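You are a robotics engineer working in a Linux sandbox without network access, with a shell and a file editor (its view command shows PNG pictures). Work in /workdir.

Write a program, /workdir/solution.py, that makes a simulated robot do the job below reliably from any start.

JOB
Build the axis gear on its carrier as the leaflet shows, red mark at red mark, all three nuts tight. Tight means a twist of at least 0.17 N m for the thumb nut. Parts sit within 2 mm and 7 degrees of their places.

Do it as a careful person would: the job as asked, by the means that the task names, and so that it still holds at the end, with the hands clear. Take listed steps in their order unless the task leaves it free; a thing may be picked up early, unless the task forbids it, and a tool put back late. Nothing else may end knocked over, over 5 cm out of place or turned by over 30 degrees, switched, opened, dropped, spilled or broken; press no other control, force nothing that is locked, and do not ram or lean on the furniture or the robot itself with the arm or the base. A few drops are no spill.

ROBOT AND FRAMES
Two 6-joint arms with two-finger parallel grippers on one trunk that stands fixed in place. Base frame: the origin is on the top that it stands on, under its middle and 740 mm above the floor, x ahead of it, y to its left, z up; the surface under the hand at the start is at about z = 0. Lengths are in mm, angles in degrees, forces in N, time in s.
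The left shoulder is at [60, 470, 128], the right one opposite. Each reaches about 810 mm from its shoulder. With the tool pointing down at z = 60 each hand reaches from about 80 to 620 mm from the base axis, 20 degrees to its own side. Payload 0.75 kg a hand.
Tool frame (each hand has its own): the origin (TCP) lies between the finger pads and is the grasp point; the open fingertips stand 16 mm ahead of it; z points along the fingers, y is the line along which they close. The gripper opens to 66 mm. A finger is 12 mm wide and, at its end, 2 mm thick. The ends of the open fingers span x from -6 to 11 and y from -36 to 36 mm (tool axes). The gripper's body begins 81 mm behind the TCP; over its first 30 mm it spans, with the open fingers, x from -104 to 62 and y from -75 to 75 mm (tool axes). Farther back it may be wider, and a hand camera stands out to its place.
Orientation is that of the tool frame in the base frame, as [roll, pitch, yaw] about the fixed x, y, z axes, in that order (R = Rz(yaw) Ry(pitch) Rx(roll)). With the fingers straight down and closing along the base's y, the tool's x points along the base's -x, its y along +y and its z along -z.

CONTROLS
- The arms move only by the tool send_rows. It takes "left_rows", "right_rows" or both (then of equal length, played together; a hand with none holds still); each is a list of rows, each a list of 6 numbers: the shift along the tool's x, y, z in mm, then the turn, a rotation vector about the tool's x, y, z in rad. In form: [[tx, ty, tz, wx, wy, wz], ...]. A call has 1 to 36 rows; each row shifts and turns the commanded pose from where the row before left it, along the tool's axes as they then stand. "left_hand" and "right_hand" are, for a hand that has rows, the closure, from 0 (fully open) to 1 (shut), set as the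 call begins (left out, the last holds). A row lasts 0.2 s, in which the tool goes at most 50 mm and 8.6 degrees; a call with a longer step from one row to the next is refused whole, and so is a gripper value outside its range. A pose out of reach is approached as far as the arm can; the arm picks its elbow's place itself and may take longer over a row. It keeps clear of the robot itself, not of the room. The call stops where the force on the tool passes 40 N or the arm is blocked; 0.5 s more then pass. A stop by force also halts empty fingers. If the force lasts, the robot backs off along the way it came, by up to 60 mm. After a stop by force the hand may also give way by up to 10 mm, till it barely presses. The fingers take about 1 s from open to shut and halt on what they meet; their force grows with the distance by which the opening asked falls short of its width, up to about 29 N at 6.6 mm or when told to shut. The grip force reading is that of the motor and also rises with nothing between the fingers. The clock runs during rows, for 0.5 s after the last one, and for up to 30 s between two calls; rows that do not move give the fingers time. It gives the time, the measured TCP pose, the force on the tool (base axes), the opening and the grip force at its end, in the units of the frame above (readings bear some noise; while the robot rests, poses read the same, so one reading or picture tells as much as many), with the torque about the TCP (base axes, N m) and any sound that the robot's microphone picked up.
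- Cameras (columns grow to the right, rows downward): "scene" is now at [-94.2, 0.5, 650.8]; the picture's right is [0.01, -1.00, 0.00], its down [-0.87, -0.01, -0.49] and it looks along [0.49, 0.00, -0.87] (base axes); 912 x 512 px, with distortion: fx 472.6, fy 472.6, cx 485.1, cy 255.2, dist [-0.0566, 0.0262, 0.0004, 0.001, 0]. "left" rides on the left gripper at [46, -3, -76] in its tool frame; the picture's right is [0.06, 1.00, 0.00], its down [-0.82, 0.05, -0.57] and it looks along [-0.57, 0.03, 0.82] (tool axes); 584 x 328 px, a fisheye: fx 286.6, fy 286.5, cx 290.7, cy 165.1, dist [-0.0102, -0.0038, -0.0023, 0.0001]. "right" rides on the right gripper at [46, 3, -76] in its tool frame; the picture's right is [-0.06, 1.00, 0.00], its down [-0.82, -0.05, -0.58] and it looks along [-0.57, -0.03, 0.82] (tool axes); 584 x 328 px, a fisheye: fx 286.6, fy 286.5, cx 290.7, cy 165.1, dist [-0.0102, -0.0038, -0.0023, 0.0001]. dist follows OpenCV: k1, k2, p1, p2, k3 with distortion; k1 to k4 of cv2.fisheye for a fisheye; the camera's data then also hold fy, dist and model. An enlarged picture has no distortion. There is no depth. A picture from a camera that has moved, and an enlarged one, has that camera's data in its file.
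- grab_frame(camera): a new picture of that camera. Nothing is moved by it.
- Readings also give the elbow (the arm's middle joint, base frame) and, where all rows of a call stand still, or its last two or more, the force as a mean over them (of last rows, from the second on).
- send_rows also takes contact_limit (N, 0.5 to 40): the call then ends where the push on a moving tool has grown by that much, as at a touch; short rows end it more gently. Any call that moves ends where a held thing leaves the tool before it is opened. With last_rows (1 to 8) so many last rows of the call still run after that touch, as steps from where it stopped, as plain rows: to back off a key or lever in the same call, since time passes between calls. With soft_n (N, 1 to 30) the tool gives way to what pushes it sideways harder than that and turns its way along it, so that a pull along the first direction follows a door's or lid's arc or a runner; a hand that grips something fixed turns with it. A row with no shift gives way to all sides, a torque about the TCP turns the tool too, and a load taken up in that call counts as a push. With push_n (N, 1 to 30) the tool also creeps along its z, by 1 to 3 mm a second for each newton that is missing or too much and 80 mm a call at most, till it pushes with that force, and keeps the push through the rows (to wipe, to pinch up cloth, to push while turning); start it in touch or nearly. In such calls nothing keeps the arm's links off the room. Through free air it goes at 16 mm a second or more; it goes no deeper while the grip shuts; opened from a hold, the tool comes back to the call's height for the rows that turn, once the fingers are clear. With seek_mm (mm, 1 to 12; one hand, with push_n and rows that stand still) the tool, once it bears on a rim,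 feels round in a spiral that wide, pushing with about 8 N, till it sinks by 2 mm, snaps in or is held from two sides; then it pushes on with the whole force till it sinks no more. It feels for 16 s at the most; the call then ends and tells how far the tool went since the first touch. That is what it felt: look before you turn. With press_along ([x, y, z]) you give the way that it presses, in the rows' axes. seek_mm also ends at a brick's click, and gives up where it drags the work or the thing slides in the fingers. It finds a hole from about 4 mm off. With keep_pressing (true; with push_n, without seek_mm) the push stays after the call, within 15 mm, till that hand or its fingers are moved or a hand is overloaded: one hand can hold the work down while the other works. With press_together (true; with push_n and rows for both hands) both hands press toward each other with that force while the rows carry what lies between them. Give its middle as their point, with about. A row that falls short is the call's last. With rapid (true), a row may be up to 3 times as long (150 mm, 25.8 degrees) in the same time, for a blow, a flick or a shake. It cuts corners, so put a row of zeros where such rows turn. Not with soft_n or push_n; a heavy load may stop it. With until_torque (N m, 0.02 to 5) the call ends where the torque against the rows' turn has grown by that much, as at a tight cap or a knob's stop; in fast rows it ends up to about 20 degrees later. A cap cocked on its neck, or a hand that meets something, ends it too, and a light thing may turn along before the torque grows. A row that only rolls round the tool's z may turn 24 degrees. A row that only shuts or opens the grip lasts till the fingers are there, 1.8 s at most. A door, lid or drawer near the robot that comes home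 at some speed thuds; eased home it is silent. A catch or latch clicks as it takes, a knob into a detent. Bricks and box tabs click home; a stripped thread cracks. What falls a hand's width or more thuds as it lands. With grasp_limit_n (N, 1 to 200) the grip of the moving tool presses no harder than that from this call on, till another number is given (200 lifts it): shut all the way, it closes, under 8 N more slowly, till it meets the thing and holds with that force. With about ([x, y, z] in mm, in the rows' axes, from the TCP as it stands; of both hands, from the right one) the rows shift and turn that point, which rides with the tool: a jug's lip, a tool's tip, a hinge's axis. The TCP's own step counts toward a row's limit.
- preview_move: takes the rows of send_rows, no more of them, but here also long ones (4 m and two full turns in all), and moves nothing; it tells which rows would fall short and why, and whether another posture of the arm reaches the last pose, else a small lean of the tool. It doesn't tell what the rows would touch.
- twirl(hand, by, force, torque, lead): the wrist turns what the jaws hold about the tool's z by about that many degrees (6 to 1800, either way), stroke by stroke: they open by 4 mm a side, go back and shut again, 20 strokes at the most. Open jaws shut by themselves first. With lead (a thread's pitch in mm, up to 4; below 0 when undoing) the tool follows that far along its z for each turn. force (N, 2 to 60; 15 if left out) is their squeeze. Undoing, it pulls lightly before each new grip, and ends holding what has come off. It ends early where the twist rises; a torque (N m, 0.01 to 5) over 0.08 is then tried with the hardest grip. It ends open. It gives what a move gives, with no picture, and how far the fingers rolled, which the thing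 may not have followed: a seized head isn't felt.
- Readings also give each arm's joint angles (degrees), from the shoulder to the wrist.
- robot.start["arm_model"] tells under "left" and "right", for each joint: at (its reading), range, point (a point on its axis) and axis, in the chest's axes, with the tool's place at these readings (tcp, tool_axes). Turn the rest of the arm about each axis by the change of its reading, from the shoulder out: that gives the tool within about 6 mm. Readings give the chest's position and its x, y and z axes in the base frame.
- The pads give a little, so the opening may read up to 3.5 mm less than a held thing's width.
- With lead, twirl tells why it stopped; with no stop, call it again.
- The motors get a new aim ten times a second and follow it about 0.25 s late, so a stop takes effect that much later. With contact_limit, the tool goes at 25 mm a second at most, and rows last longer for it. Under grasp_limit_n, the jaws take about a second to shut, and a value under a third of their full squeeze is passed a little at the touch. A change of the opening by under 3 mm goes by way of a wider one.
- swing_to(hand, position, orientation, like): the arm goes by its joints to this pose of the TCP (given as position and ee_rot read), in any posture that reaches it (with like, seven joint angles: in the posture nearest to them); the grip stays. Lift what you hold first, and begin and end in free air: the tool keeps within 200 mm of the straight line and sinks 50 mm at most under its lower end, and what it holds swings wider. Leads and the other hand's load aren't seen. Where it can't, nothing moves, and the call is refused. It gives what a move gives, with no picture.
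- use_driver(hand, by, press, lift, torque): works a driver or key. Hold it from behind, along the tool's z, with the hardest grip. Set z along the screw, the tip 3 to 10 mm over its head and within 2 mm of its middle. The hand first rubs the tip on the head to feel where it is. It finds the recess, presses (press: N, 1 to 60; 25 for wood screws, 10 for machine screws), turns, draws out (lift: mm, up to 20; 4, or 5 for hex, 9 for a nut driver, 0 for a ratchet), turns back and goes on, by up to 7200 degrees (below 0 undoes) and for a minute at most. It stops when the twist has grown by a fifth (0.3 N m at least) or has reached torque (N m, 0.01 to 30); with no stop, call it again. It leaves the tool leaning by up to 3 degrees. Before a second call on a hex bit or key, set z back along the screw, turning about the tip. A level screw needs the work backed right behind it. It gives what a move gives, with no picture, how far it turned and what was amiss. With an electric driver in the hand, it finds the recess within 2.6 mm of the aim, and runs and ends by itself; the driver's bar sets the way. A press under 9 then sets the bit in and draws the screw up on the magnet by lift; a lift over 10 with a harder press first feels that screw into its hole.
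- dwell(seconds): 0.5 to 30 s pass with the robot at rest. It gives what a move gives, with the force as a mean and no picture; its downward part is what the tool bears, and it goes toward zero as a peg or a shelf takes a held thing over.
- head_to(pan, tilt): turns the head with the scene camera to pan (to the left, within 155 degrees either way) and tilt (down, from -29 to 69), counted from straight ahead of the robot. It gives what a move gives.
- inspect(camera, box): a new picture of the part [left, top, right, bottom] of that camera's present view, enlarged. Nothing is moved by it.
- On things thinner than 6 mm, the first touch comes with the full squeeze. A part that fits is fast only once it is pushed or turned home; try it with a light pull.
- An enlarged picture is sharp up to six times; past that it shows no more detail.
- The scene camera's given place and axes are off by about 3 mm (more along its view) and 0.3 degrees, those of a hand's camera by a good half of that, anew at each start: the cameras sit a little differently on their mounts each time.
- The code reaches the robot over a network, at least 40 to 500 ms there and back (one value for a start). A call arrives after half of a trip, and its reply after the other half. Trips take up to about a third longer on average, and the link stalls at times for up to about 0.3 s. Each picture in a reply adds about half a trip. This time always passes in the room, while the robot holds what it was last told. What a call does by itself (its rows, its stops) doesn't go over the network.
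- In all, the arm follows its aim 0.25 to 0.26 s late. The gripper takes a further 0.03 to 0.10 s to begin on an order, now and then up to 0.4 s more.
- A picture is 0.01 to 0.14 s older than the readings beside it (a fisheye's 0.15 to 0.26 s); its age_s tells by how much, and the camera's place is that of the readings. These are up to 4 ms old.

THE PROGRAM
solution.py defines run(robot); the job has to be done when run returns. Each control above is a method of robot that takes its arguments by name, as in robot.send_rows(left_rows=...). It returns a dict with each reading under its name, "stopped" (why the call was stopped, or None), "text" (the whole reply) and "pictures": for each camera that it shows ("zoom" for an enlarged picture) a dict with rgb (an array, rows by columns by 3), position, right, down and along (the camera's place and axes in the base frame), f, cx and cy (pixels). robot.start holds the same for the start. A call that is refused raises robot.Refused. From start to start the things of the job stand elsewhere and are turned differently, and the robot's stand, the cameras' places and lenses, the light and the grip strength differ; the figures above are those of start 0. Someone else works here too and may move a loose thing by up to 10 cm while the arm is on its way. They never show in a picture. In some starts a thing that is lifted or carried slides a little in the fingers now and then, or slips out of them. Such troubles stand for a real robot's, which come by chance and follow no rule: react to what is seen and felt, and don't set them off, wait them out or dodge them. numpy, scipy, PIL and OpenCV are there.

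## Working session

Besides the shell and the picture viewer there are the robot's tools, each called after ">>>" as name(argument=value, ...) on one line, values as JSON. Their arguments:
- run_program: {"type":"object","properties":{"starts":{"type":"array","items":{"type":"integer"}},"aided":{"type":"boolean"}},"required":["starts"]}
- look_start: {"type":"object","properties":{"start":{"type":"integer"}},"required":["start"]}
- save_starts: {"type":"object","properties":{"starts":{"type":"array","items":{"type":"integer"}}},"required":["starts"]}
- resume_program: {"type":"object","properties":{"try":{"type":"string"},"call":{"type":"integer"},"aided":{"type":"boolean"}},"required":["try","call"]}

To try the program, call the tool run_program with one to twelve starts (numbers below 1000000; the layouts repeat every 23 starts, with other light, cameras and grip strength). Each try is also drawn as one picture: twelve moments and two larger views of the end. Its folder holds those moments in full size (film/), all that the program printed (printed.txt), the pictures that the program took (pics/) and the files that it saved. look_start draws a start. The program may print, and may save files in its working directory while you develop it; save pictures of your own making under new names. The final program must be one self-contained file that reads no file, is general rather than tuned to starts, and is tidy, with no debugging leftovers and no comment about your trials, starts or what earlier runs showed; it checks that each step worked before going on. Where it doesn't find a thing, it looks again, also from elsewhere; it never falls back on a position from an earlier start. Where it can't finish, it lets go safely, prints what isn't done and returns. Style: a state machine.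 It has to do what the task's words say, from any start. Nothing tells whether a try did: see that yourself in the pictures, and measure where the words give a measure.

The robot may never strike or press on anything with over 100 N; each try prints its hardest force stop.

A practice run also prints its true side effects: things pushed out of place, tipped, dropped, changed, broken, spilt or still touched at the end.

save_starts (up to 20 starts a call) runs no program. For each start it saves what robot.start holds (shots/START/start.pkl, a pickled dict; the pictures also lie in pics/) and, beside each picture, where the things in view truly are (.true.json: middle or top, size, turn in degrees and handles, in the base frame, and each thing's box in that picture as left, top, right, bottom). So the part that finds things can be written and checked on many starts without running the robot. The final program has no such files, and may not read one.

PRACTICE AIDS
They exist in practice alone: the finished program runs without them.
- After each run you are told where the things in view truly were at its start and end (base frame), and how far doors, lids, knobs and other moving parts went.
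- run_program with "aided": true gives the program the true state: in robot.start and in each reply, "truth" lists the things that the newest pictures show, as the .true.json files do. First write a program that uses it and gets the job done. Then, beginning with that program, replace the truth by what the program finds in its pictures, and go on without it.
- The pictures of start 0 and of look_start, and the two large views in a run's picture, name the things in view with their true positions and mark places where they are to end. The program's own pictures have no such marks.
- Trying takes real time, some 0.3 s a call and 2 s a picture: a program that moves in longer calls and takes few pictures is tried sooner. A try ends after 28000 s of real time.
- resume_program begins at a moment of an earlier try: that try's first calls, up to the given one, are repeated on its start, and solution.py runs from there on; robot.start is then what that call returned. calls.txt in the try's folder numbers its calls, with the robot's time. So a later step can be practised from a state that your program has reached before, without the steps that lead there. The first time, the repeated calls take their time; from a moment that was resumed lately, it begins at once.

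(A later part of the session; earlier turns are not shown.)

```bash
cd /workdir/src; cat a_geometry.py b_shapes.py c_parts.py
```

```text
import contextlib
import functools

import numpy as np
import cv2
from scipy.optimize import least_squares
from scipy.spatial.transform import Rotation

UP = np.array([0.0, 0.0, 1.0])


# ---------------------------------------------------------------- geometry

def turn(vector):
    """Rotation matrix of a rotation vector given in degrees."""
    return cv2.Rodrigues(np.radians(np.asarray(vector, float)))[0]


def turn_of(matrix):
    """Rotation vector, in degrees, of a rotation matrix."""
    return np.degrees(Rotation.from_matrix(matrix[:3, :3]).as_rotvec())


def frame(place=(0, 0, 0), axes=None, yaw=0.0):
    T = np.eye(4)
    T[:3, :3] = turn([0, 0, yaw]) if axes is None else axes
    T[:3, 3] = place
    return T


def inv(T):
    return frame(-T[:3, :3].T @ T[:3, 3], T[:3, :3].T)


def carry(T, points):
    return np.asarray(points, float) @ T[:3, :3].T + T[:3, 3]


def nudge(T, step):
    """T shifted (mm) and turned (degrees) in its own axes."""
    return T @ frame(step[:3], turn(step[3:]))


def step_between(A, B):
    D = inv(A) @ B
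    return np.r_[D[:3, 3], turn_of(D)]


def norm(v):
    return np.linalg.norm(v, axis=-1)


def unit(v):
    v = np.asarray(v, float)
    return v / np.maximum(norm(v), 1e-12)[..., None]


def wrap(angle, period=360.0):
    return (angle + period / 2) % period - period / 2


def heading(angle):
    return np.array([np.cos(np.radians(angle)), np.sin(np.radians(angle)), 0.0])


def bearing(v):
    return float(np.degrees(np.arctan2(v[1], v[0])))


def yaw_of(T):
    return bearing([T[0, 0] + T[1, 1], T[1, 0] - T[0, 1]])


def lean_of(T):
    return float(np.degrees(np.arccos(np.clip(T[2, 2], -1, 1))))


class Trouble(Exception):
    """A step did not go as planned."""
# ---------------------------------------------------------------- shapes

def circle(radius, centre=(0, 0), count=96):
    a = (np.arange(count) + 0.5) * 2 * np.pi / count
    return np.c_[np.cos(a), np.sin(a)] * radius + np.asarray(centre)[:2]


def rectangle(half_x, half_y):
    return np.array([[-1, -1], [1, -1], [1, 1], [-1, 1]], float) * [half_x, half_y]


def dee(radius, flat, centre=(0, 0)):
    outline = circle(radius)
    outline[:, 1] = np.maximum(outline[:, 1], -flat)
    return outline + centre


def resample(outline, spacing, least=16):
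    """Evenly spaced points of a closed outline, with their tangents."""
    closed = np.vstack([outline, outline[:1]])
    s = np.r_[0, np.cumsum(norm(np.diff(closed, axis=0)))]
    count = max(least, int(s[-1] / spacing))
    at = (np.arange(count) + 0.5) * s[-1] / count

    def point(t):
        return np.c_[np.interp(t % s[-1], s, closed[:, 0]), np.interp(t % s[-1], s, closed[:, 1])]
    return point(at), unit(point(at + 0.4) - point(at - 0.4))


class Shape:
    """A body made of upright slabs, with the edges that a camera can see on it.

    Its posts (x, y, radius, top) are a coarse stand-in that the hand keeps clear of.
    """
    CELL = 0.25

    def __init__(self, spacing):
        self.spacing = spacing
        self.points, self.tangents, self.posts = np.zeros((0, 3)), np.zeros((0, 3)), np.zeros((0, 4))
        self.walls, self.slabs = [], []

    def edge(self, outline, z):
        p, t = resample(outline, self.spacing)
        self.points = np.vstack([self.points, np.c_[p, np.full(len(p), z)]])
        self.tangents = np.vstack([self.tangents, np.c_[t, np.zeros(len(p))]])

    def slab(self, outline, z0, z1, holes=()):
        low, high = outline.min(0) - 1, outline.max(0) + 1
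        mask = np.zeros(np.ceil((high - low) / self.CELL).astype(int)[::-1] + 1, np.uint8)
        for loop, value in [(outline, 1)] + [(hole, 0) for hole in holes]:
            cv2.fillPoly(mask, [np.round((loop - low) / self.CELL * 16).astype(np.int32)], value, shift=4)
        mask = cv2.erode(mask, cv2.getStructuringElement(cv2.MORPH_ELLIPSE, (5, 5)))
        self.slabs.append((np.r_[low, z0 + 0.3], np.r_[high, z1 - 0.3], mask.astype(bool)))

    def column(self, outline, z0, z1, holes=()):
        """A slab whose outline is seen against what lies behind it."""
        count = max(2, int((z1 - z0) / self.spacing))
        p, t = resample(outline, 0.5, 64)
        self.walls.append((p, np.c_[t[:, 1], -t[:, 0]], z0 + (np.arange(count) + 0.5) * (z1 - z0) / count))
        self.slab(outline, z0, z1, holes)

    def block(self, outline, z0, z1, holes=()):
        """A column with sharp edges."""
        self.column(outline, z0, z1, holes)
        self.edge(outline, z0)
        for loop in [outline, *holes]:
            self.edge(loop, z1)

    def post(self, places, radius, top):
        for place in np.atleast_2d(places):
            self.posts = np.vstack([self.posts, [place[0], place[1], radius, top]])

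    def edges(self, eye):
        """Points and directions of the edges and of the outline as seen from eye."""
        points, tangents = [self.points], [self.tangents]
        for p, n, heights in self.walls:
            facing = ((eye[:2] - p) * n).sum(1) > 0
            for i in np.flatnonzero(facing != np.roll(facing, 1)):
                points.append(np.c_[np.tile((p[i] + p[i - 1]) / 2, (len(heights), 1)), heights])
                tangents.append(np.tile(UP, (len(heights), 1)))
        return np.vstack(points), np.vstack(tangents)

    def hides(self, points, eye):
        """Which of the points lie behind this body."""
        hidden = np.zeros(len(points), bool)
        ray = eye - points
        ray[np.abs(ray) < 1e-9] = 1e-9
        for low, high, mask in self.slabs:
            a, b = (low - points) / ray, (high - points) / ray
            enter = np.maximum(np.minimum(a, b).max(1), 0)
            leave = np.minimum(np.maximum(a, b).min(1), 1)
            k = np.flatnonzero((enter < leave) & ~hidden)
            if len(k):
                t = enter[k, None] + (leave - enter)[k, None] * np.linspace(0, 1, 16)
                cell = np.round((points[k, None, :2] + t[..., None] * ray[k, None, :2] - low[:2]) / self.CELL).astype(int)
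                hidden[k] = mask[cell[..., 1], cell[..., 0]].any(1)
        return hidden


class Tipped:
    """A round shape that is put in another pose."""

    def __init__(self, shape, pose):
        self.shape, self.pose, self.points = shape, pose, carry(pose, shape.points)
        radius, length = shape.posts[0, 2:]
        axis = carry(pose, np.outer(np.linspace(0.15, 0.85, 6), UP * length))
        self.posts = np.c_[axis[:, :2], np.tile([radius, self.points[:, 2].max()], (6, 1))]

    def edges(self, eye):
        points, tangents = self.shape.edges(carry(inv(self.pose), eye))
        return carry(self.pose, points), tangents @ self.pose[:3, :3].T

    def hides(self, points, eye):
        back = inv(self.pose)
        return self.shape.hides(carry(back, points), carry(back, eye))
# ---------------------------------------------------------------- parts
# Each part's frame lies under its middle and has the base's axes when it is in place; the red marks are at -x.

MIDDLE = np.zeros(3)
STUDS = [heading(a) * 28 for a in (0, 120, 240)]
DISC_HOLES = [heading(a) * 28 for a in range(0, 360, 60)]
PIN_HOLES = [heading(k * 360 / 7 - 90) * 52 for k in range(7)]
THROW = 3.0
SEAT_Z, BOSS_Z, COVER_Z, NUT_Z, SHAFT_Z, STUD_Z = 17.0, 31.2, 65.7, 71.3, 77.0, 81.0


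def grid(half_x, half_y, spacing):
    x, y = (np.linspace(-half, half, int(2 * half / spacing) + 2) for half in (half_x, half_y))
    return np.stack(np.meshgrid(x, y), -1).reshape(-1, 2)


def base_shape():
    s = Shape(3.0)
    s.block(rectangle(80, 80), 0, 6)
    s.edge(circle(68), SEAT_Z)
    s.slab(circle(68), 6, SEAT_Z)
    s.edge(circle(41), BOSS_Z - 1.5)
    s.edge(circle(39.5), BOSS_Z)
    s.slab(circle(41), SEAT_Z, BOSS_Z - 1.2)
    for corner in rectangle(68, 68):
        s.edge(circle(4.15, corner), 9.5)
    s.spacing = 1.5
    for stud in STUDS:
        s.edge(circle(3, stud), STUD_Z)
        s.column(circle(4, stud), BOSS_Z, STUD_Z - 1)
    s.edge(dee(5.9, 4.0), SHAFT_Z)
    s.column(dee(6, 4.1), BOSS_Z, SHAFT_Z)
    s.post(grid(68, 68, 18), 14, 9.5)
    s.post(MIDDLE, 68, SEAT_Z)
    s.post(MIDDLE, 41, BOSS_Z)
    s.post(MIDDLE, 6, SHAFT_Z)
    s.post(STUDS, 4, STUD_Z)
    return s


def tray_shape():
    s = Shape(3.0)
    s.block(rectangle(65, 110), 0, 14.5)
    s.post(grid(54, 99, 16), 13, 14.5)
    return s


def leaflet_shape():
    s = Shape(6.0)
    s.edge(rectangle(148.5, 207.5) + [148.5, 0], 0)
    return s


def ring_shape():
    s = Shape(2.5)
    holes = [circle(6.35, place) for place in PIN_HOLES]
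    s.block(circle(67.45), 0, 25, [circle(62.5)])
    s.edge(circle(41.3), 14)
    s.edge(circle(41.3), 0)
    s.slab(circle(64), 0, 14, [circle(41.3)] + holes)
    s.spacing = 1.5
    for hole in holes:
        s.edge(hole, 14)
    s.post(MIDDLE, 67.5, 14)
    s.post(circle(65, count=80), 2.8, 25)
    return s


def cam_shape(side):
    s = Shape(1.0)
    hole = dee(6.4, 4.35, (0, -side * THROW))
    s.block(circle(12.8), 0, 9.8, [hole])
    s.edge(hole, 0)
    s.post(MIDDLE, 12.8, 10)
    return s


def disc_shape(side):
    t = np.linspace(0, 2 * np.pi, 360, endpoint=False)
    track = 52.8 * np.exp(1j * t) - side * 2.9 * np.exp(7j * t)
    normal = 52.8 * np.exp(1j * t) - 7 * side * 2.9 * np.exp(7j * t)
    outline = track - 7.45 * normal / np.abs(normal)
    s = Shape(2.0)
    s.block(np.c_[outline.real, outline.imag], 0, 10, [circle(13.35)] + [circle(10.4, place) for place in DISC_HOLES])
    s.post(MIDDLE, 43, 10)
    s.post([heading(a + 15 + 15 * side) * 30 for a in range(0, 360, 60)], 18.5, 10)
    return s


def rod_shape(radius, length, chamfer, bore=(), lying=False):
    s = Shape(0.8)
    end = [(radius, chamfer), (radius - chamfer, 0), *bore]
    for r, inward in end:
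        s.edge(circle(r), length - inward)
    for r, inward in end if lying else end[:1]:
        s.edge(circle(r), inward + 0.1)
    s.column(circle(radius), chamfer, length - chamfer)
    s.post(MIDDLE, radius, length)
    return s


def sleeve_shape(lying=False):
    return rod_shape(6.94, 34, 1.0, [(4.95, 0), (4.28, 0.7)], lying)


def pin_shape(lying=False):
    return rod_shape(5.94, 48, 1.5, [], lying)


def cover_shape():
    s = Shape(1.5)
    outline = cv2.convexHull(np.vstack([circle(10.8, stud) for stud in STUDS]).astype(np.float32))[:, 0]
    s.block(outline.astype(float), 0.3, 5.4, [circle(5.0, stud) for stud in STUDS])
    s.edge(circle(10.4), 21)
    s.edge(circle(7.3), 21)
    s.column(circle(11), 6, 20.3)
    s.post(MIDDLE, 25, 6)
    s.post(STUDS + [0.6 * stud for stud in STUDS], 12, 6)
    s.post(MIDDLE, 11, 21)
    return s


def nut_shape():
    s = Shape(1.0)
    s.block(circle(10.9), 16.4, 27.5)
    s.edge(circle(5.1), 28)
    s.edge(circle(6.95), 0.3)
    s.edge(circle(5.0), 0.3)
    s.column(circle(6.95), 0.3, 16.8)
    s.post(MIDDLE, 11, 28)
    return s


class Kind:
    """A sort of part. Its colour shows on the face (radius, height); it looks the same every period degrees."""

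    def __init__(self, name, shape, colour, face, period=0.0):
        self.name, self.shape, self.colour, self.period = name, shape, colour, period
        self.face = np.c_[circle(face[0], count=12), np.full(12, face[1])]
        self.radius, self.height = norm(shape.points[:, :2]).max(), shape.points[:, 2].max()
        self.body = [(shape, np.eye(4))]
        self.part, self.righted, self.pose = self, self, np.eye(4)


class Fallen(Kind):
    """A part that lies on its side or stands on its head; one carry can bring it to the state righted."""

    def __init__(self, state, righted, shape, pose, face, period):
        part = righted.part
        super().__init__(f'{state} {part.name}', Tipped(shape, pose), part.colour, face, period)
        self.part, self.righted, self.pose = part, righted, pose


def on_its_side(kind):
    return frame([-kind.height / 2, 0, kind.radius], turn([0, 90, 0]))


BASE = Kind('base', base_shape(), 'black', (55, SEAT_Z), 360)
TRAY = Kind('tray', tray_shape(), 'grey', (40, 14.5), 180)
LEAFLET = Kind('leaflet', leaflet_shape(), 'grey', (1, 0), 360)
RING = Kind('ring', ring_shape(), 'grey', (44, 14), 360 / 7)
GOLD_CAM = Kind('gold cam', cam_shape(-1), 'gold', (11.3, 9.8), 360)
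BLACK_CAM = Kind('black cam', cam_shape(1), 'black', (11.3, 9.8), 360)
BLUE_DISC = Kind('blue disc', disc_shape(-1), 'blue', (15.5, 10), 60)
RED_DISC = Kind('red disc', disc_shape(1), 'red', (15.5, 10), 60)
SLEEVE = Kind('sleeve', sleeve_shape(), 'gold', (5.6, 34))
PIN = Kind('pin', pin_shape(), 'grey', (2.8, 48))
COVER = Kind('cover', cover_shape(), 'green', (9, 21), 120)
NUT = Kind('thumb nut', nut_shape(), 'black', (8, 28))
LYING_SLEEVE = Fallen('lying', SLEEVE, sleeve_shape(True), on_its_side(SLEEVE), (3, 13), 180)
LYING_PIN = Fallen('lying', PIN, pin_shape(True), on_its_side(PIN), (2, 11), 180)
LYING_NUT = Fallen('lying', NUT, NUT.shape, on_its_side(NUT), (3, 17), 360)
INVERTED_NUT = Fallen('inverted', LYING_NUT, NUT.shape, frame(UP * NUT.height, turn([0, 180, 0])), (8, 12), 0)
FALLEN = [LYING_SLEEVE, LYING_PIN, LYING_NUT, INVERTED_NUT]

# The leaflet's steps: each part with its seat in the base's frame.
STEPS = ([(RING, UP * SEAT_Z),
          (GOLD_CAM, [0, -THROW, BOSS_Z]), (BLUE_DISC, [0, -THROW, BOSS_Z]),
          (BLACK_CAM, [0, THROW, BOSS_Z + 10]), (RED_DISC, [0, THROW, BOSS_Z + 10])]
         + [(SLEEVE, stud + UP * BOSS_Z) for stud in STUDS]
         + [(PIN, hole + UP * SEAT_Z) for hole in PIN_HOLES]
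         + [(COVER, UP * COVER_Z)]
         + [(NUT, stud + UP * NUT_Z) for stud in STUDS])
```

```bash
cd /workdir/src; cat d_pictures.py e_room.py
```

```text
# ---------------------------------------------------------------- pictures

EDGE = 3.0


class View:
    """A picture with its lens and the pose (T) that its camera is taken to have."""

    def __init__(self, picture):
        self.rgb = np.ascontiguousarray(picture['rgb'])
        self.tone = np.sqrt(self.rgb.astype(np.float32) + 6) * 16
        self.size = np.array(self.rgb.shape[1::-1])
        self.focal = np.array([picture['f'], picture.get('fy', picture['f'])], float)
        self.centre = np.array([picture['cx'], picture['cy']], float)
        self.model, self.dist = picture.get('model'), picture.get('dist')
        axes = np.array([picture['right'], picture['down'], picture['along']], float).T
        self.T = frame(picture['position'], Rotation.from_matrix(axes).as_matrix())
        self.covered, self.grains = np.zeros(self.rgb.shape[:2], np.uint8), {}

    def project(self, points):
        p = carry(inv(self.T), points)
        if self.model == 'fisheye':
            r = np.maximum(norm(p[..., :2]), 1e-9)
            a = np.arctan2(r, p[..., 2])
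            xy = p[..., :2] * (a * np.polyval(np.r_[self.dist[::-1], 1], a * a) / r)[..., None]
        else:
            xy = p[..., :2] / np.maximum(p[..., 2:], 1e-3)
            if self.model is not None:
                k1, k2, p1, p2, k3 = self.dist
                x, y = xy[..., 0], xy[..., 1]
                r = x * x + y * y
                xy = np.stack([x * k + 2 * p1 * x * y + p2 * (r + 2 * x * x),
                               y * k + p1 * (r + 2 * y * y) + 2 * p2 * x * y], -1)
        return xy * self.focal + self.centre

    def cover(self, points):
        """Blanks the hull of these points out of the picture."""
        hull = cv2.convexHull(np.clip(self.project(points), -3000, 3000).astype(np.int32))
        cv2.fillConvexPoly(self.covered, hull, 255)

    def inside(self, pixels, margin=3):
        ok = ((pixels > margin) & (pixels < self.size - 1 - margin)).all(-1)
        ok &= self.sample(pixels, self.covered) == 0
        if self.model == 'fisheye':
            ok &= norm((pixels - self.centre) / self.focal) < 0.98
        return ok

    def box(self, place, radius, aspect=1.0):
        """The box to enlarge so as to see a ball of that radius."""
        half = np.clip(radius * self.focal[0] / norm(place - self.T[:3, 3]), 24, self.size[1] / 2) * np.array([aspect, 1])
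        middle = np.clip(self.project(np.asarray(place, float)), half, self.size - half)
        return [float(v) for v in np.r_[middle - half, middle + half]]

    def sample(self, pixels, image=None):
        image = self.tone if image is None else image
        count = pixels.size // 2
        rows = np.zeros((count // 1024 + 1, 1024, 2), np.float32)
        rows.reshape(-1, 2)[:count] = pixels.reshape(-1, 2)
        out = cv2.remap(image, rows, None, cv2.INTER_LINEAR, borderMode=cv2.BORDER_REPLICATE)
        return out.reshape(-1, *image.shape[2:])[:count].reshape(pixels.shape[:-1] + image.shape[2:])

    def visible_edges(self, bodies, T, others=(), anywhere=False):
        """Edge points and directions, in the frame T, of bodies (shape, pose in T) that nothing hides."""
        placed = [(shape, T @ pose) for shape, pose in bodies]
        eye = self.T[:3, 3]
        points, tangents = [], []
        for shape, pose in placed:
            p, t = shape.edges(carry(inv(pose), eye))
            points.append(carry(pose, p))
            tangents.append(t @ pose[:3, :3].T)
        points, tangents = np.vstack(points), np.vstack(tangents)
        keep = np.flatnonzero(self.inside(self.project(points)) | anywhere)
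        for shape, pose in placed + list(others):
            back = inv(pose)
            keep = keep[~shape.hides(carry(back, points[keep]), carry(back, eye))]
        return carry(inv(T), points[keep]), tangents[keep] @ T[:3, :3]

    def across(self, points, tangents):
        """Pixels of edge points and the picture's directions along and across them."""
        pixels = self.project(points)
        along = unit(self.project(points + 0.05 * tangents) - pixels)
        return pixels, along, along[..., ::-1] * [1, -1]

    def profiles(self, points, tangents, reach):
        """Edge strength on a line across each edge point, for whole pixels from -reach to reach."""
        pixels, along, normal = self.across(points, tangents)
        s = np.arange(-reach - 2, reach + 3)
        grid = (pixels[:, None, None] + normal[:, None, None] * s[:, None, None]
                + along[:, None, None] * np.array([-2, -1, 0, 1, 2])[:, None])
        line = self.sample(grid).mean(2)
        slope = (2 * (line[:, 3:-1] - line[:, 1:-3]) + line[:, 4:] - line[:, :-4]) / 8
        return pixels, normal, norm(slope)

    def grain(self, blur):
        """For each pixel, how clearly an edge runs by and which way (as the doubled angle of its normal)."""
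        sigma = round(max(0.7, 0.4 * blur) * 3) / 3
        if sigma not in self.grains:
            smooth = cv2.GaussianBlur(self.tone, (0, 0), sigma)
            gx, gy = (cv2.Sobel(smooth, cv2.CV_32F, *order) * (max(1.0, sigma) / 8) for order in ((1, 0), (0, 1)))
            xx, yy, xy = (cv2.transform(v, np.ones((1, 3))) for v in (gx * gx, gy * gy, gx * gy))
            field = np.dstack([xx - yy, 2 * xy]) / (xx + yy + EDGE ** 2)[..., None]
            self.grains[sigma] = cv2.GaussianBlur(field, (0, 0), sigma)
        return self.grains[sigma]


def spots(reach, cell):
    """Level shifts on a grid within the reach."""
    line = np.arange(-(reach // cell), reach // cell + 1) * cell
    shifts = np.stack(np.meshgrid(line, line, [0.0]), -1).reshape(-1, 3)
    return shifts[norm(shifts) <= reach]


def spun(T, yaws):
    """T turned about the upright by each of the yaws."""
    return [frame(T[:3, 3], turn(UP * yaw) @ T[:3, :3]) for yaw in yaws]


def sweep(view, bodies, poses, shifts, cell, others=(), count=1, apart=6.0):
    """The best of the poses, each tried at all the shifts, with their scores."""
    field = view.grain(cell * view.focal[0] / norm(poses[0][:3, 3] + shifts.mean(0) - view.T[:3, 3]))
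    scores = np.zeros((len(poses), len(shifts)))
    for pose, score in zip(poses, scores):
        points, tangents = view.visible_edges(bodies, frame(shifts.mean(0)) @ pose, others, anywhere=True)
        stride = len(points) // 160 + 1
        points, tangents = carry(pose, points[::stride]), tangents[::stride] @ pose[:3, :3].T
        for first in range(0, len(shifts) * (len(points) > 0), 4000):
            pixels, _, normal = view.across(points + shifts[first:first + 4000, None], tangents)
            a, b = np.moveaxis(view.sample(pixels, field), -1, 0)
            x, y = np.moveaxis(normal, -1, 0)
            score[first:first + 4000] = ((a * (x * x - y * y) + b * 2 * x * y) * view.inside(pixels)).mean(1)
    best, found = scores.max(0), []
    while len(found) < count and best.max() > 0:
        k = best.argmax()
        found.append((best[k], frame(shifts[k]) @ poses[scores[:, k].argmax()]))
        best[norm(shifts - shifts[k]) < apart] = 0
    return found


def nearest_edges(strength, width):
    """For each profile the offset and the clearness of its best peak near the middle."""
    reach = strength.shape[1] // 2
    a, b, c = strength[:, :-2], strength[:, 1:-1], strength[:, 2:]
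    s = np.arange(1 - reach, reach)
    clear = b * b / (b * b + EDGE ** 2) * ((b >= a) & (b > c))
    best = (clear * b ** 0.3 * np.exp(-0.5 * (s / width[:, None]) ** 2)).argmax(1)
    k = np.arange(len(best))
    a, b, c = a[k, best], b[k, best], c[k, best]
    return s[best] + np.clip(0.5 * (a - c) / np.minimum(a - 2 * b + c, -1e-6), -0.5, 0.5), clear[k, best]


class Fit:
    """The pose T of some bodies that lays their edges on those of the views."""

    def __init__(self, views, bodies, start, spread, others=(), widths=(2.0, 1.0, 0.5, 0.25), prior=None):
        T, prior = start, start if prior is None else prior
        hold = np.diag(1 / np.maximum(np.asarray(spread, float), 1e-3) ** 2)
        self.T, self.share, self.count, self.info = T, 0.0, 0, hold
        for width in widths:
            seen = [(view, *view.visible_edges(bodies, T, others)) for view in views]
            seen = [item for item in seen if len(item[1]) > 3]
            if not seen:
                return
            for _ in range(3):
                J, r, clear, tolerance = map(np.concatenate, zip(*(self.match(*item, T, width) for item in seen)))
                step, offset = np.zeros(6), step_between(prior, T)
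                for _ in range(4):
                    agree = clear / (1 + ((r - J @ step) / tolerance) ** 2) ** 2
                    w = agree / (2 * tolerance) ** 2
                    self.info = J.T @ (J * w[:, None]) + hold
                    step = np.linalg.solve(self.info, J.T @ (w * r) - hold @ offset)
                T = nudge(T, step)
        self.T, self.share, self.count = T, float(agree.mean()), len(agree)

    @staticmethod
    def match(view, points, tangents, T, width):
        world = carry(T, points)
        scale = view.focal[0] / norm(world - view.T[:3, 3])
        width = np.maximum(width * scale, 1.0)
        pixels, normal, strength = view.profiles(world, tangents @ T[:3, :3].T, int(2 * width.max()) + 2)
        offset, clear = nearest_edges(strength, width)
        J = np.stack([((view.project(carry(nudge(T, d), points)) - pixels) * normal).sum(1) / 0.01
                      for d in np.eye(6) * 0.01], 1)
        return J, offset, clear, width * 0.8


def best_fit(view, kind, poses, shifts, spread, others):
    """The best fit of a part, begun from the first of the poses and from those that a sweep finds."""
    spread = np.array(spread) * [1, 1, 1, 1, 1, bool(kind.period)]
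    starts = poses[:1] + [T for _, T in sweep(view, kind.body, poses, shifts, 1, others, count=3, apart=3)]
    return max((Fit([view], kind.body, T, spread, others, (1.5, 0.7, 0.3, 0.2)) for T in starts), key=lambda fit: fit.share)
# ---------------------------------------------------------------- the table and what stands on it

HUES = {'wood': (0, 0), 'grey': (-0.18, 0.27), 'gold': (0.09, -0.74), 'blue': (-0.61, 0.84),
        'red': (0.93, 0.15), 'green': (-1.05, -0.24)}
COLOURS = [*HUES, 'black']
SHOULDERS = {'left': np.array([60.0, 470.0, 128.0]), 'right': np.array([60.0, -470.0, 128.0])}
OWN_POSTS = np.array([[x, y, radius, top] for x, y, _ in SHOULDERS.values() for radius, top in ((112, 13), (73, 175))]
                     + [[0, 0, 56, 12], [0, 0, 46, 92], [0, 0, 24, 700]])
TRAY_HOLES_Z = 4.0


def level(points, z=0.0):
    return np.c_[points[:, :2], np.full(len(points), z)]


def upright(T, z=None):
    """T stood straight, at the height z if that is given."""
    return frame([T[0, 3], T[1, 3], T[2, 3] if z is None else z], yaw=yaw_of(T))


def tints(rgb, wood):
    """Red and blue against green, and brightness: logarithms, counted from the colour of the wood."""
    shade = np.log((rgb + 4.0) / (wood + 4.0))
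    return shade[..., [0, 2]] - shade[..., 1:2], shade[..., 1]


def colour_map(view, wood):
    """For each pixel the number of its colour."""
    hue, light = tints(cv2.GaussianBlur(view.rgb.astype(np.float32), (0, 0), 1.0), wood)
    numbers = np.argmin([norm(hue - known) for known in HUES.values()], 0)
    return np.where((numbers == COLOURS.index('grey')) & (light < -0.8), COLOURS.index('black'), numbers)


def coloured(view, colour, points):
    """How much each point shows that colour, from 0 to 1."""
    pixels = view.project(points)
    return view.sample(pixels, (view.colours == COLOURS.index(colour)).astype(np.float32)) * view.inside(pixels)


def turned_to_mark(views, T):
    """The ring's pose turned by whole holes so that its red mark lies at -x, and how plain the mark is."""
    marks = np.array([heading(180 + a) * 65 + UP * 25 for a in np.arange(-2.5, 2.6, 0.5)])
    poses = [nudge(T, [0, 0, 0, 0, 0, k * RING.period]) for k in range(7)]
    redness = np.zeros(7)
    for view in views:
        pixels = view.project(np.array([carry(pose, marks) for pose in poses]))
        rgb = view.sample(pixels, view.rgb).astype(float) + 4
        red = np.log(rgb[..., 0] * rgb[..., 2] / rgb[..., 1] ** 2)
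        redness = np.maximum(redness, ((red - np.median(red)) * view.inside(pixels)).max(1))
    return poses[redness.argmax()], np.diff(np.sort(redness))[-1]


class Thing:
    """A thing of a kind at its pose T."""

    def __init__(self, kind, T, score=1.0):
        self.kind, self.T, self.score = kind, T, score

    @property
    def place(self):
        return self.T[:3, 3]

    @property
    def middle(self):
        return carry(self.T, UP * self.kind.height / 2)

    @property
    def hull(self):
        return carry(self.T, self.kind.shape.points)

    @property
    def posts(self):
        if self.kind is LEAFLET:
            points = carry(self.T, level(grid(148.5, 207.5, 20) + [148.5, 0]))
            return np.c_[points[:, :2], np.full(len(points), 10.0), points[:, 2] + 10]
        own = self.kind.shape.posts
        tops = carry(self.T, own[:, [0, 1, 3]])
        return np.c_[tops[:, :2], own[:, 2], tops[:, 2]]

    def matches(self, other):
        return other.kind is self.kind and norm(other.place - self.place) < 5

    def clashes(self, other):
        a, b = self.posts, other.posts
        return (norm(a[:, None, :2] - b[:, :2]) < a[:, 2:3] + b[:, 2] - 4).any()


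class Room:
    """What is known of the table: the base, the fixed things, the loose parts and those built in.

    Mirages are parts that a close look did not bear out; mishaps are the arms and grips that have just failed.
    """

    def __init__(self):
        self.base = self.camera_error = None
        self.fixtures, self.loose, self.built = [], [], []
        self.strangers, self.sides = np.zeros((0, 4)), {}
        self.mirages, self.mishaps = [], []

    @property
    def things(self):
        return [self.base] + self.fixtures + self.loose + self.built

    def posts(self, without=None):
        return np.vstack([OWN_POSTS, self.strangers] + [thing.posts for thing in self.things if thing is not without])

    def floor(self, kind, place):
        """The height at which a part rests at that place."""
        trays = [thing for thing in self.fixtures if thing.kind is TRAY]
        on_tray = any((np.abs(carry(inv(tray.T), place)[:2]) < [63, 108]).all() for tray in trays)
        return on_tray * (TRAY_HOLES_Z if kind in (PIN, SLEEVE, NUT) else TRAY.height)

    @contextlib.contextmanager
    def moved(self, part, thing):
        """The room as it would be with that thing in the part's stead."""
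        loose = self.loose
        self.loose = [thing if other is part else other for other in loose]
        yield
        self.loose = loose

    def on_base(self, thing):
        return (np.abs(carry(inv(self.base.T), thing.place)[:2]) < 80).all()

    def screens(self, place, reach, without=None):
        """The bodies near a place, which may hide what is looked for there."""
        return [(thing.kind.shape, thing.T) for thing in self.things
                if thing is not without and norm(thing.place[:2] - place[:2]) < reach + thing.kind.radius]

    def assembly(self):
        """The base with the parts built in, as bodies in its frame."""
        return BASE.body + [(thing.kind.shape, inv(self.base.T) @ thing.T) for thing in self.built]


class Survey:
    """Finds the things on the table in a whole picture of the scene camera and enlarged tiles of it."""
    TILES = [np.array([x, y, 15.0]) for x in (120, 300, 510) for y in (-400, -135, 135, 400)]
    TABLE = level(grid(345, 600, 1.5) + [315, 0])

    def __init__(self, room, whole, tiles):
        self.room, self.whole, self.tiles = room, whole, tiles
        self.wood = np.median(whole.sample(whole.project(level(grid(200, 400, 15) + [300, 0])), whole.rgb), 0)
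        for view in [whole] + tiles:
            view.colours = colour_map(view, self.wood)
        if room.base is None:
            self.find_base()
        for view in [whole] + tiles:
            view.T = inv(room.camera_error) @ view.T
        off_middle = [np.abs(view.project(self.TABLE + UP * 15) / view.size - 0.5).max(1) for view in tiles]
        free = (np.min(off_middle, 0) < 0.5) & (norm(self.TABLE - room.base.place) > 80)
        self.shares = [self.TABLE[free & (np.argmin(off_middle, 0) == k)] for k in range(len(tiles))]

    def find_base(self):
        """Finds the base, and by it how far the camera's given pose is off."""
        found = sweep(self.whole, BASE.body, spun(frame([290, 0, 0]), range(-18, 19, 6)), spots(240, 4), 4, count=3, apart=30)
        spread = [5, 5, 4, 0.3, 0.3, 5]
        for _, start in found:
            rough = Fit([self.whole], BASE.body, start, spread, widths=(4, 2, 1))
            fit = Fit(self.tiles, BASE.body, rough.T, spread, widths=(4, 2, 1, 0.5))
            if fit.share > 0.3:
                self.room.base = Thing(BASE, upright(fit.T, 0))
                self.room.camera_error = fit.T @ inv(self.room.base.T)
                return
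        raise Trouble('the base is not to be seen')

    def find_fixtures(self):
        self.room.fixtures = []
        beside = frame(self.room.base.place + [0, -240, 0])
        for score, T in sweep(self.whole, TRAY.body, spun(beside, range(-24, 25, 3)), spots(120, 4), 4):
            fit = Fit(self.tiles, TRAY.body, T, [5, 5, 0.3, 0.1, 0.1, 5], widths=(4, 2, 1))
            if fit.share > 0.3:
                self.room.fixtures.append(Thing(TRAY, upright(fit.T, 0), fit.share))
        leaning = frame([520, 0, 2], turn([0, -63, 0]))
        for score, T in sweep(self.whole, LEAFLET.body, spun(leaning, range(-24, 25, 3)), level(grid(110, 280, 7)), 7):
            fit = Fit([self.whole], LEAFLET.body, T, [3, 9, 9, 4, 2, 2], widths=(8, 4, 2))
            self.room.fixtures.append(Thing(LEAFLET, fit.T, score))

    def find_sides(self):
        """How far the table reaches to either side; a wall may stand there."""
        rows = np.array([[[x, y, 0.0] for y in range(0, 1000, 5)] for x in range(300, 601, 30)])
        for side, sign in (('left', 1), ('right', -1)):
            wood = coloured(self.whole, 'wood', rows * [1, sign, 1]) > 0.5
            stretch = cv2.erode(wood.astype(np.uint8), np.ones((1, 7), np.uint8))
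            self.room.sides[side] = np.median((stretch * rows[..., 1]).max(1)) + 15

    def candidates(self, kind):
        """Everything that looks like a part of this kind."""
        found = []
        cell = 3 if kind.radius > 15 else 1.5
        yaws = np.arange(0, kind.period, min(30.0, (200 if kind.radius > 30 else 300) / kind.radius)) if kind.period else [0]
        for view, places in zip(self.tiles, self.shares):
            places = places[::1 if cell < 2 else 3]
            places = places[coloured(view, kind.colour, places + kind.face[0]) > 0.5]
            places = places[coloured(view, kind.colour, places[:, None] + kind.face[::2]).mean(1) > 0.55]
            if len(places):
                for score, T in sweep(view, kind.body, spun(frame(), yaws), places, cell, count=8, apart=kind.radius * 1.5):
                    if score > 0.2:
                        found += self.closer(view, kind, upright(T, self.room.floor(kind, T[:3, 3])), yaws)
        return found

    def closer(self, view, kind, T, yaws):
        near = sweep(view, kind.body, spun(T, [0] if kind.radius > 30 else yaws), spots(6 + round(T[2, 3] / 2), 1), 1)
        if not near or near[0][0] < 0.3:
            return []
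        views = [tile for tile in self.tiles if tile.inside(tile.project(carry(T, kind.face))).any()]
        fit = Fit(views, kind.body, near[0][1], [3, 3, 0.3, 0.1, 0.1, 8 if kind.period else 0.01], widths=(1.5, 0.7))
        T = upright(fit.T, T[2, 3])
        score = max((score for tile in views for score, _ in sweep(tile, kind.body, [T], spots(0, 1), 1)), default=0)
        face = np.max([coloured(tile, kind.colour, carry(T, kind.face)) for tile in views], 0)
        if score < 0.45 or face.mean() < 0.5:
            return []
        return [Thing(kind, turned_to_mark(views, T)[0] if kind is RING else T, score)]

    def find_parts(self, wanted):
        """The loose parts: as many of each sort as are wanted, the plainest first."""
        room = self.room
        kinds = [kind for kind in [*dict.fromkeys(wanted), *FALLEN] if kind.part in wanted]
        found = [thing for kind in kinds for thing in self.candidates(kind)]
        for thing in found:
            thing.score -= 0.05 * (thing.kind in FALLEN) + 0.12 * sum(map(thing.matches, room.mirages))
        room.loose = [thing for thing in room.loose if room.on_base(thing)]
        for thing in sorted(found, key=lambda thing: -thing.score):
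            taken = [other for other in room.loose if other.kind.part is thing.kind.part]
            if len(taken) < wanted.count(thing.kind.part) and thing.score > 0.3 and not any(map(thing.clashes, room.loose)):
                room.loose.append(thing)
        return found

    def find_strangers(self):
        """Posts for whatever else is not wood, as tall as the picture allows."""
        view = self.whole
        for thing in self.room.things:
            view.cover(np.vstack([thing.hull + shift for shift in spots(7, 7)]))
        for x, y, radius, top in OWN_POSTS:
            view.cover(np.vstack([level(circle(radius + 12, (x, y)), z) for z in (0, min(top, 300))]))
        places = level(grid(290, 600, 9) + [330, 0])
        heights = np.arange(0, 91, 6)
        pixels = view.project(places[:, None] + heights[:, None] * UP)
        solid = (coloured(view, 'wood', places[:, None] + heights[:, None] * UP) < 0.5) & view.inside(pixels)
        tops = np.cumprod(solid, 1).sum(1) * 6.0
        self.room.strangers = np.c_[places[:, :2], np.full(len(places), 7.0), tops][tops > 6]
```

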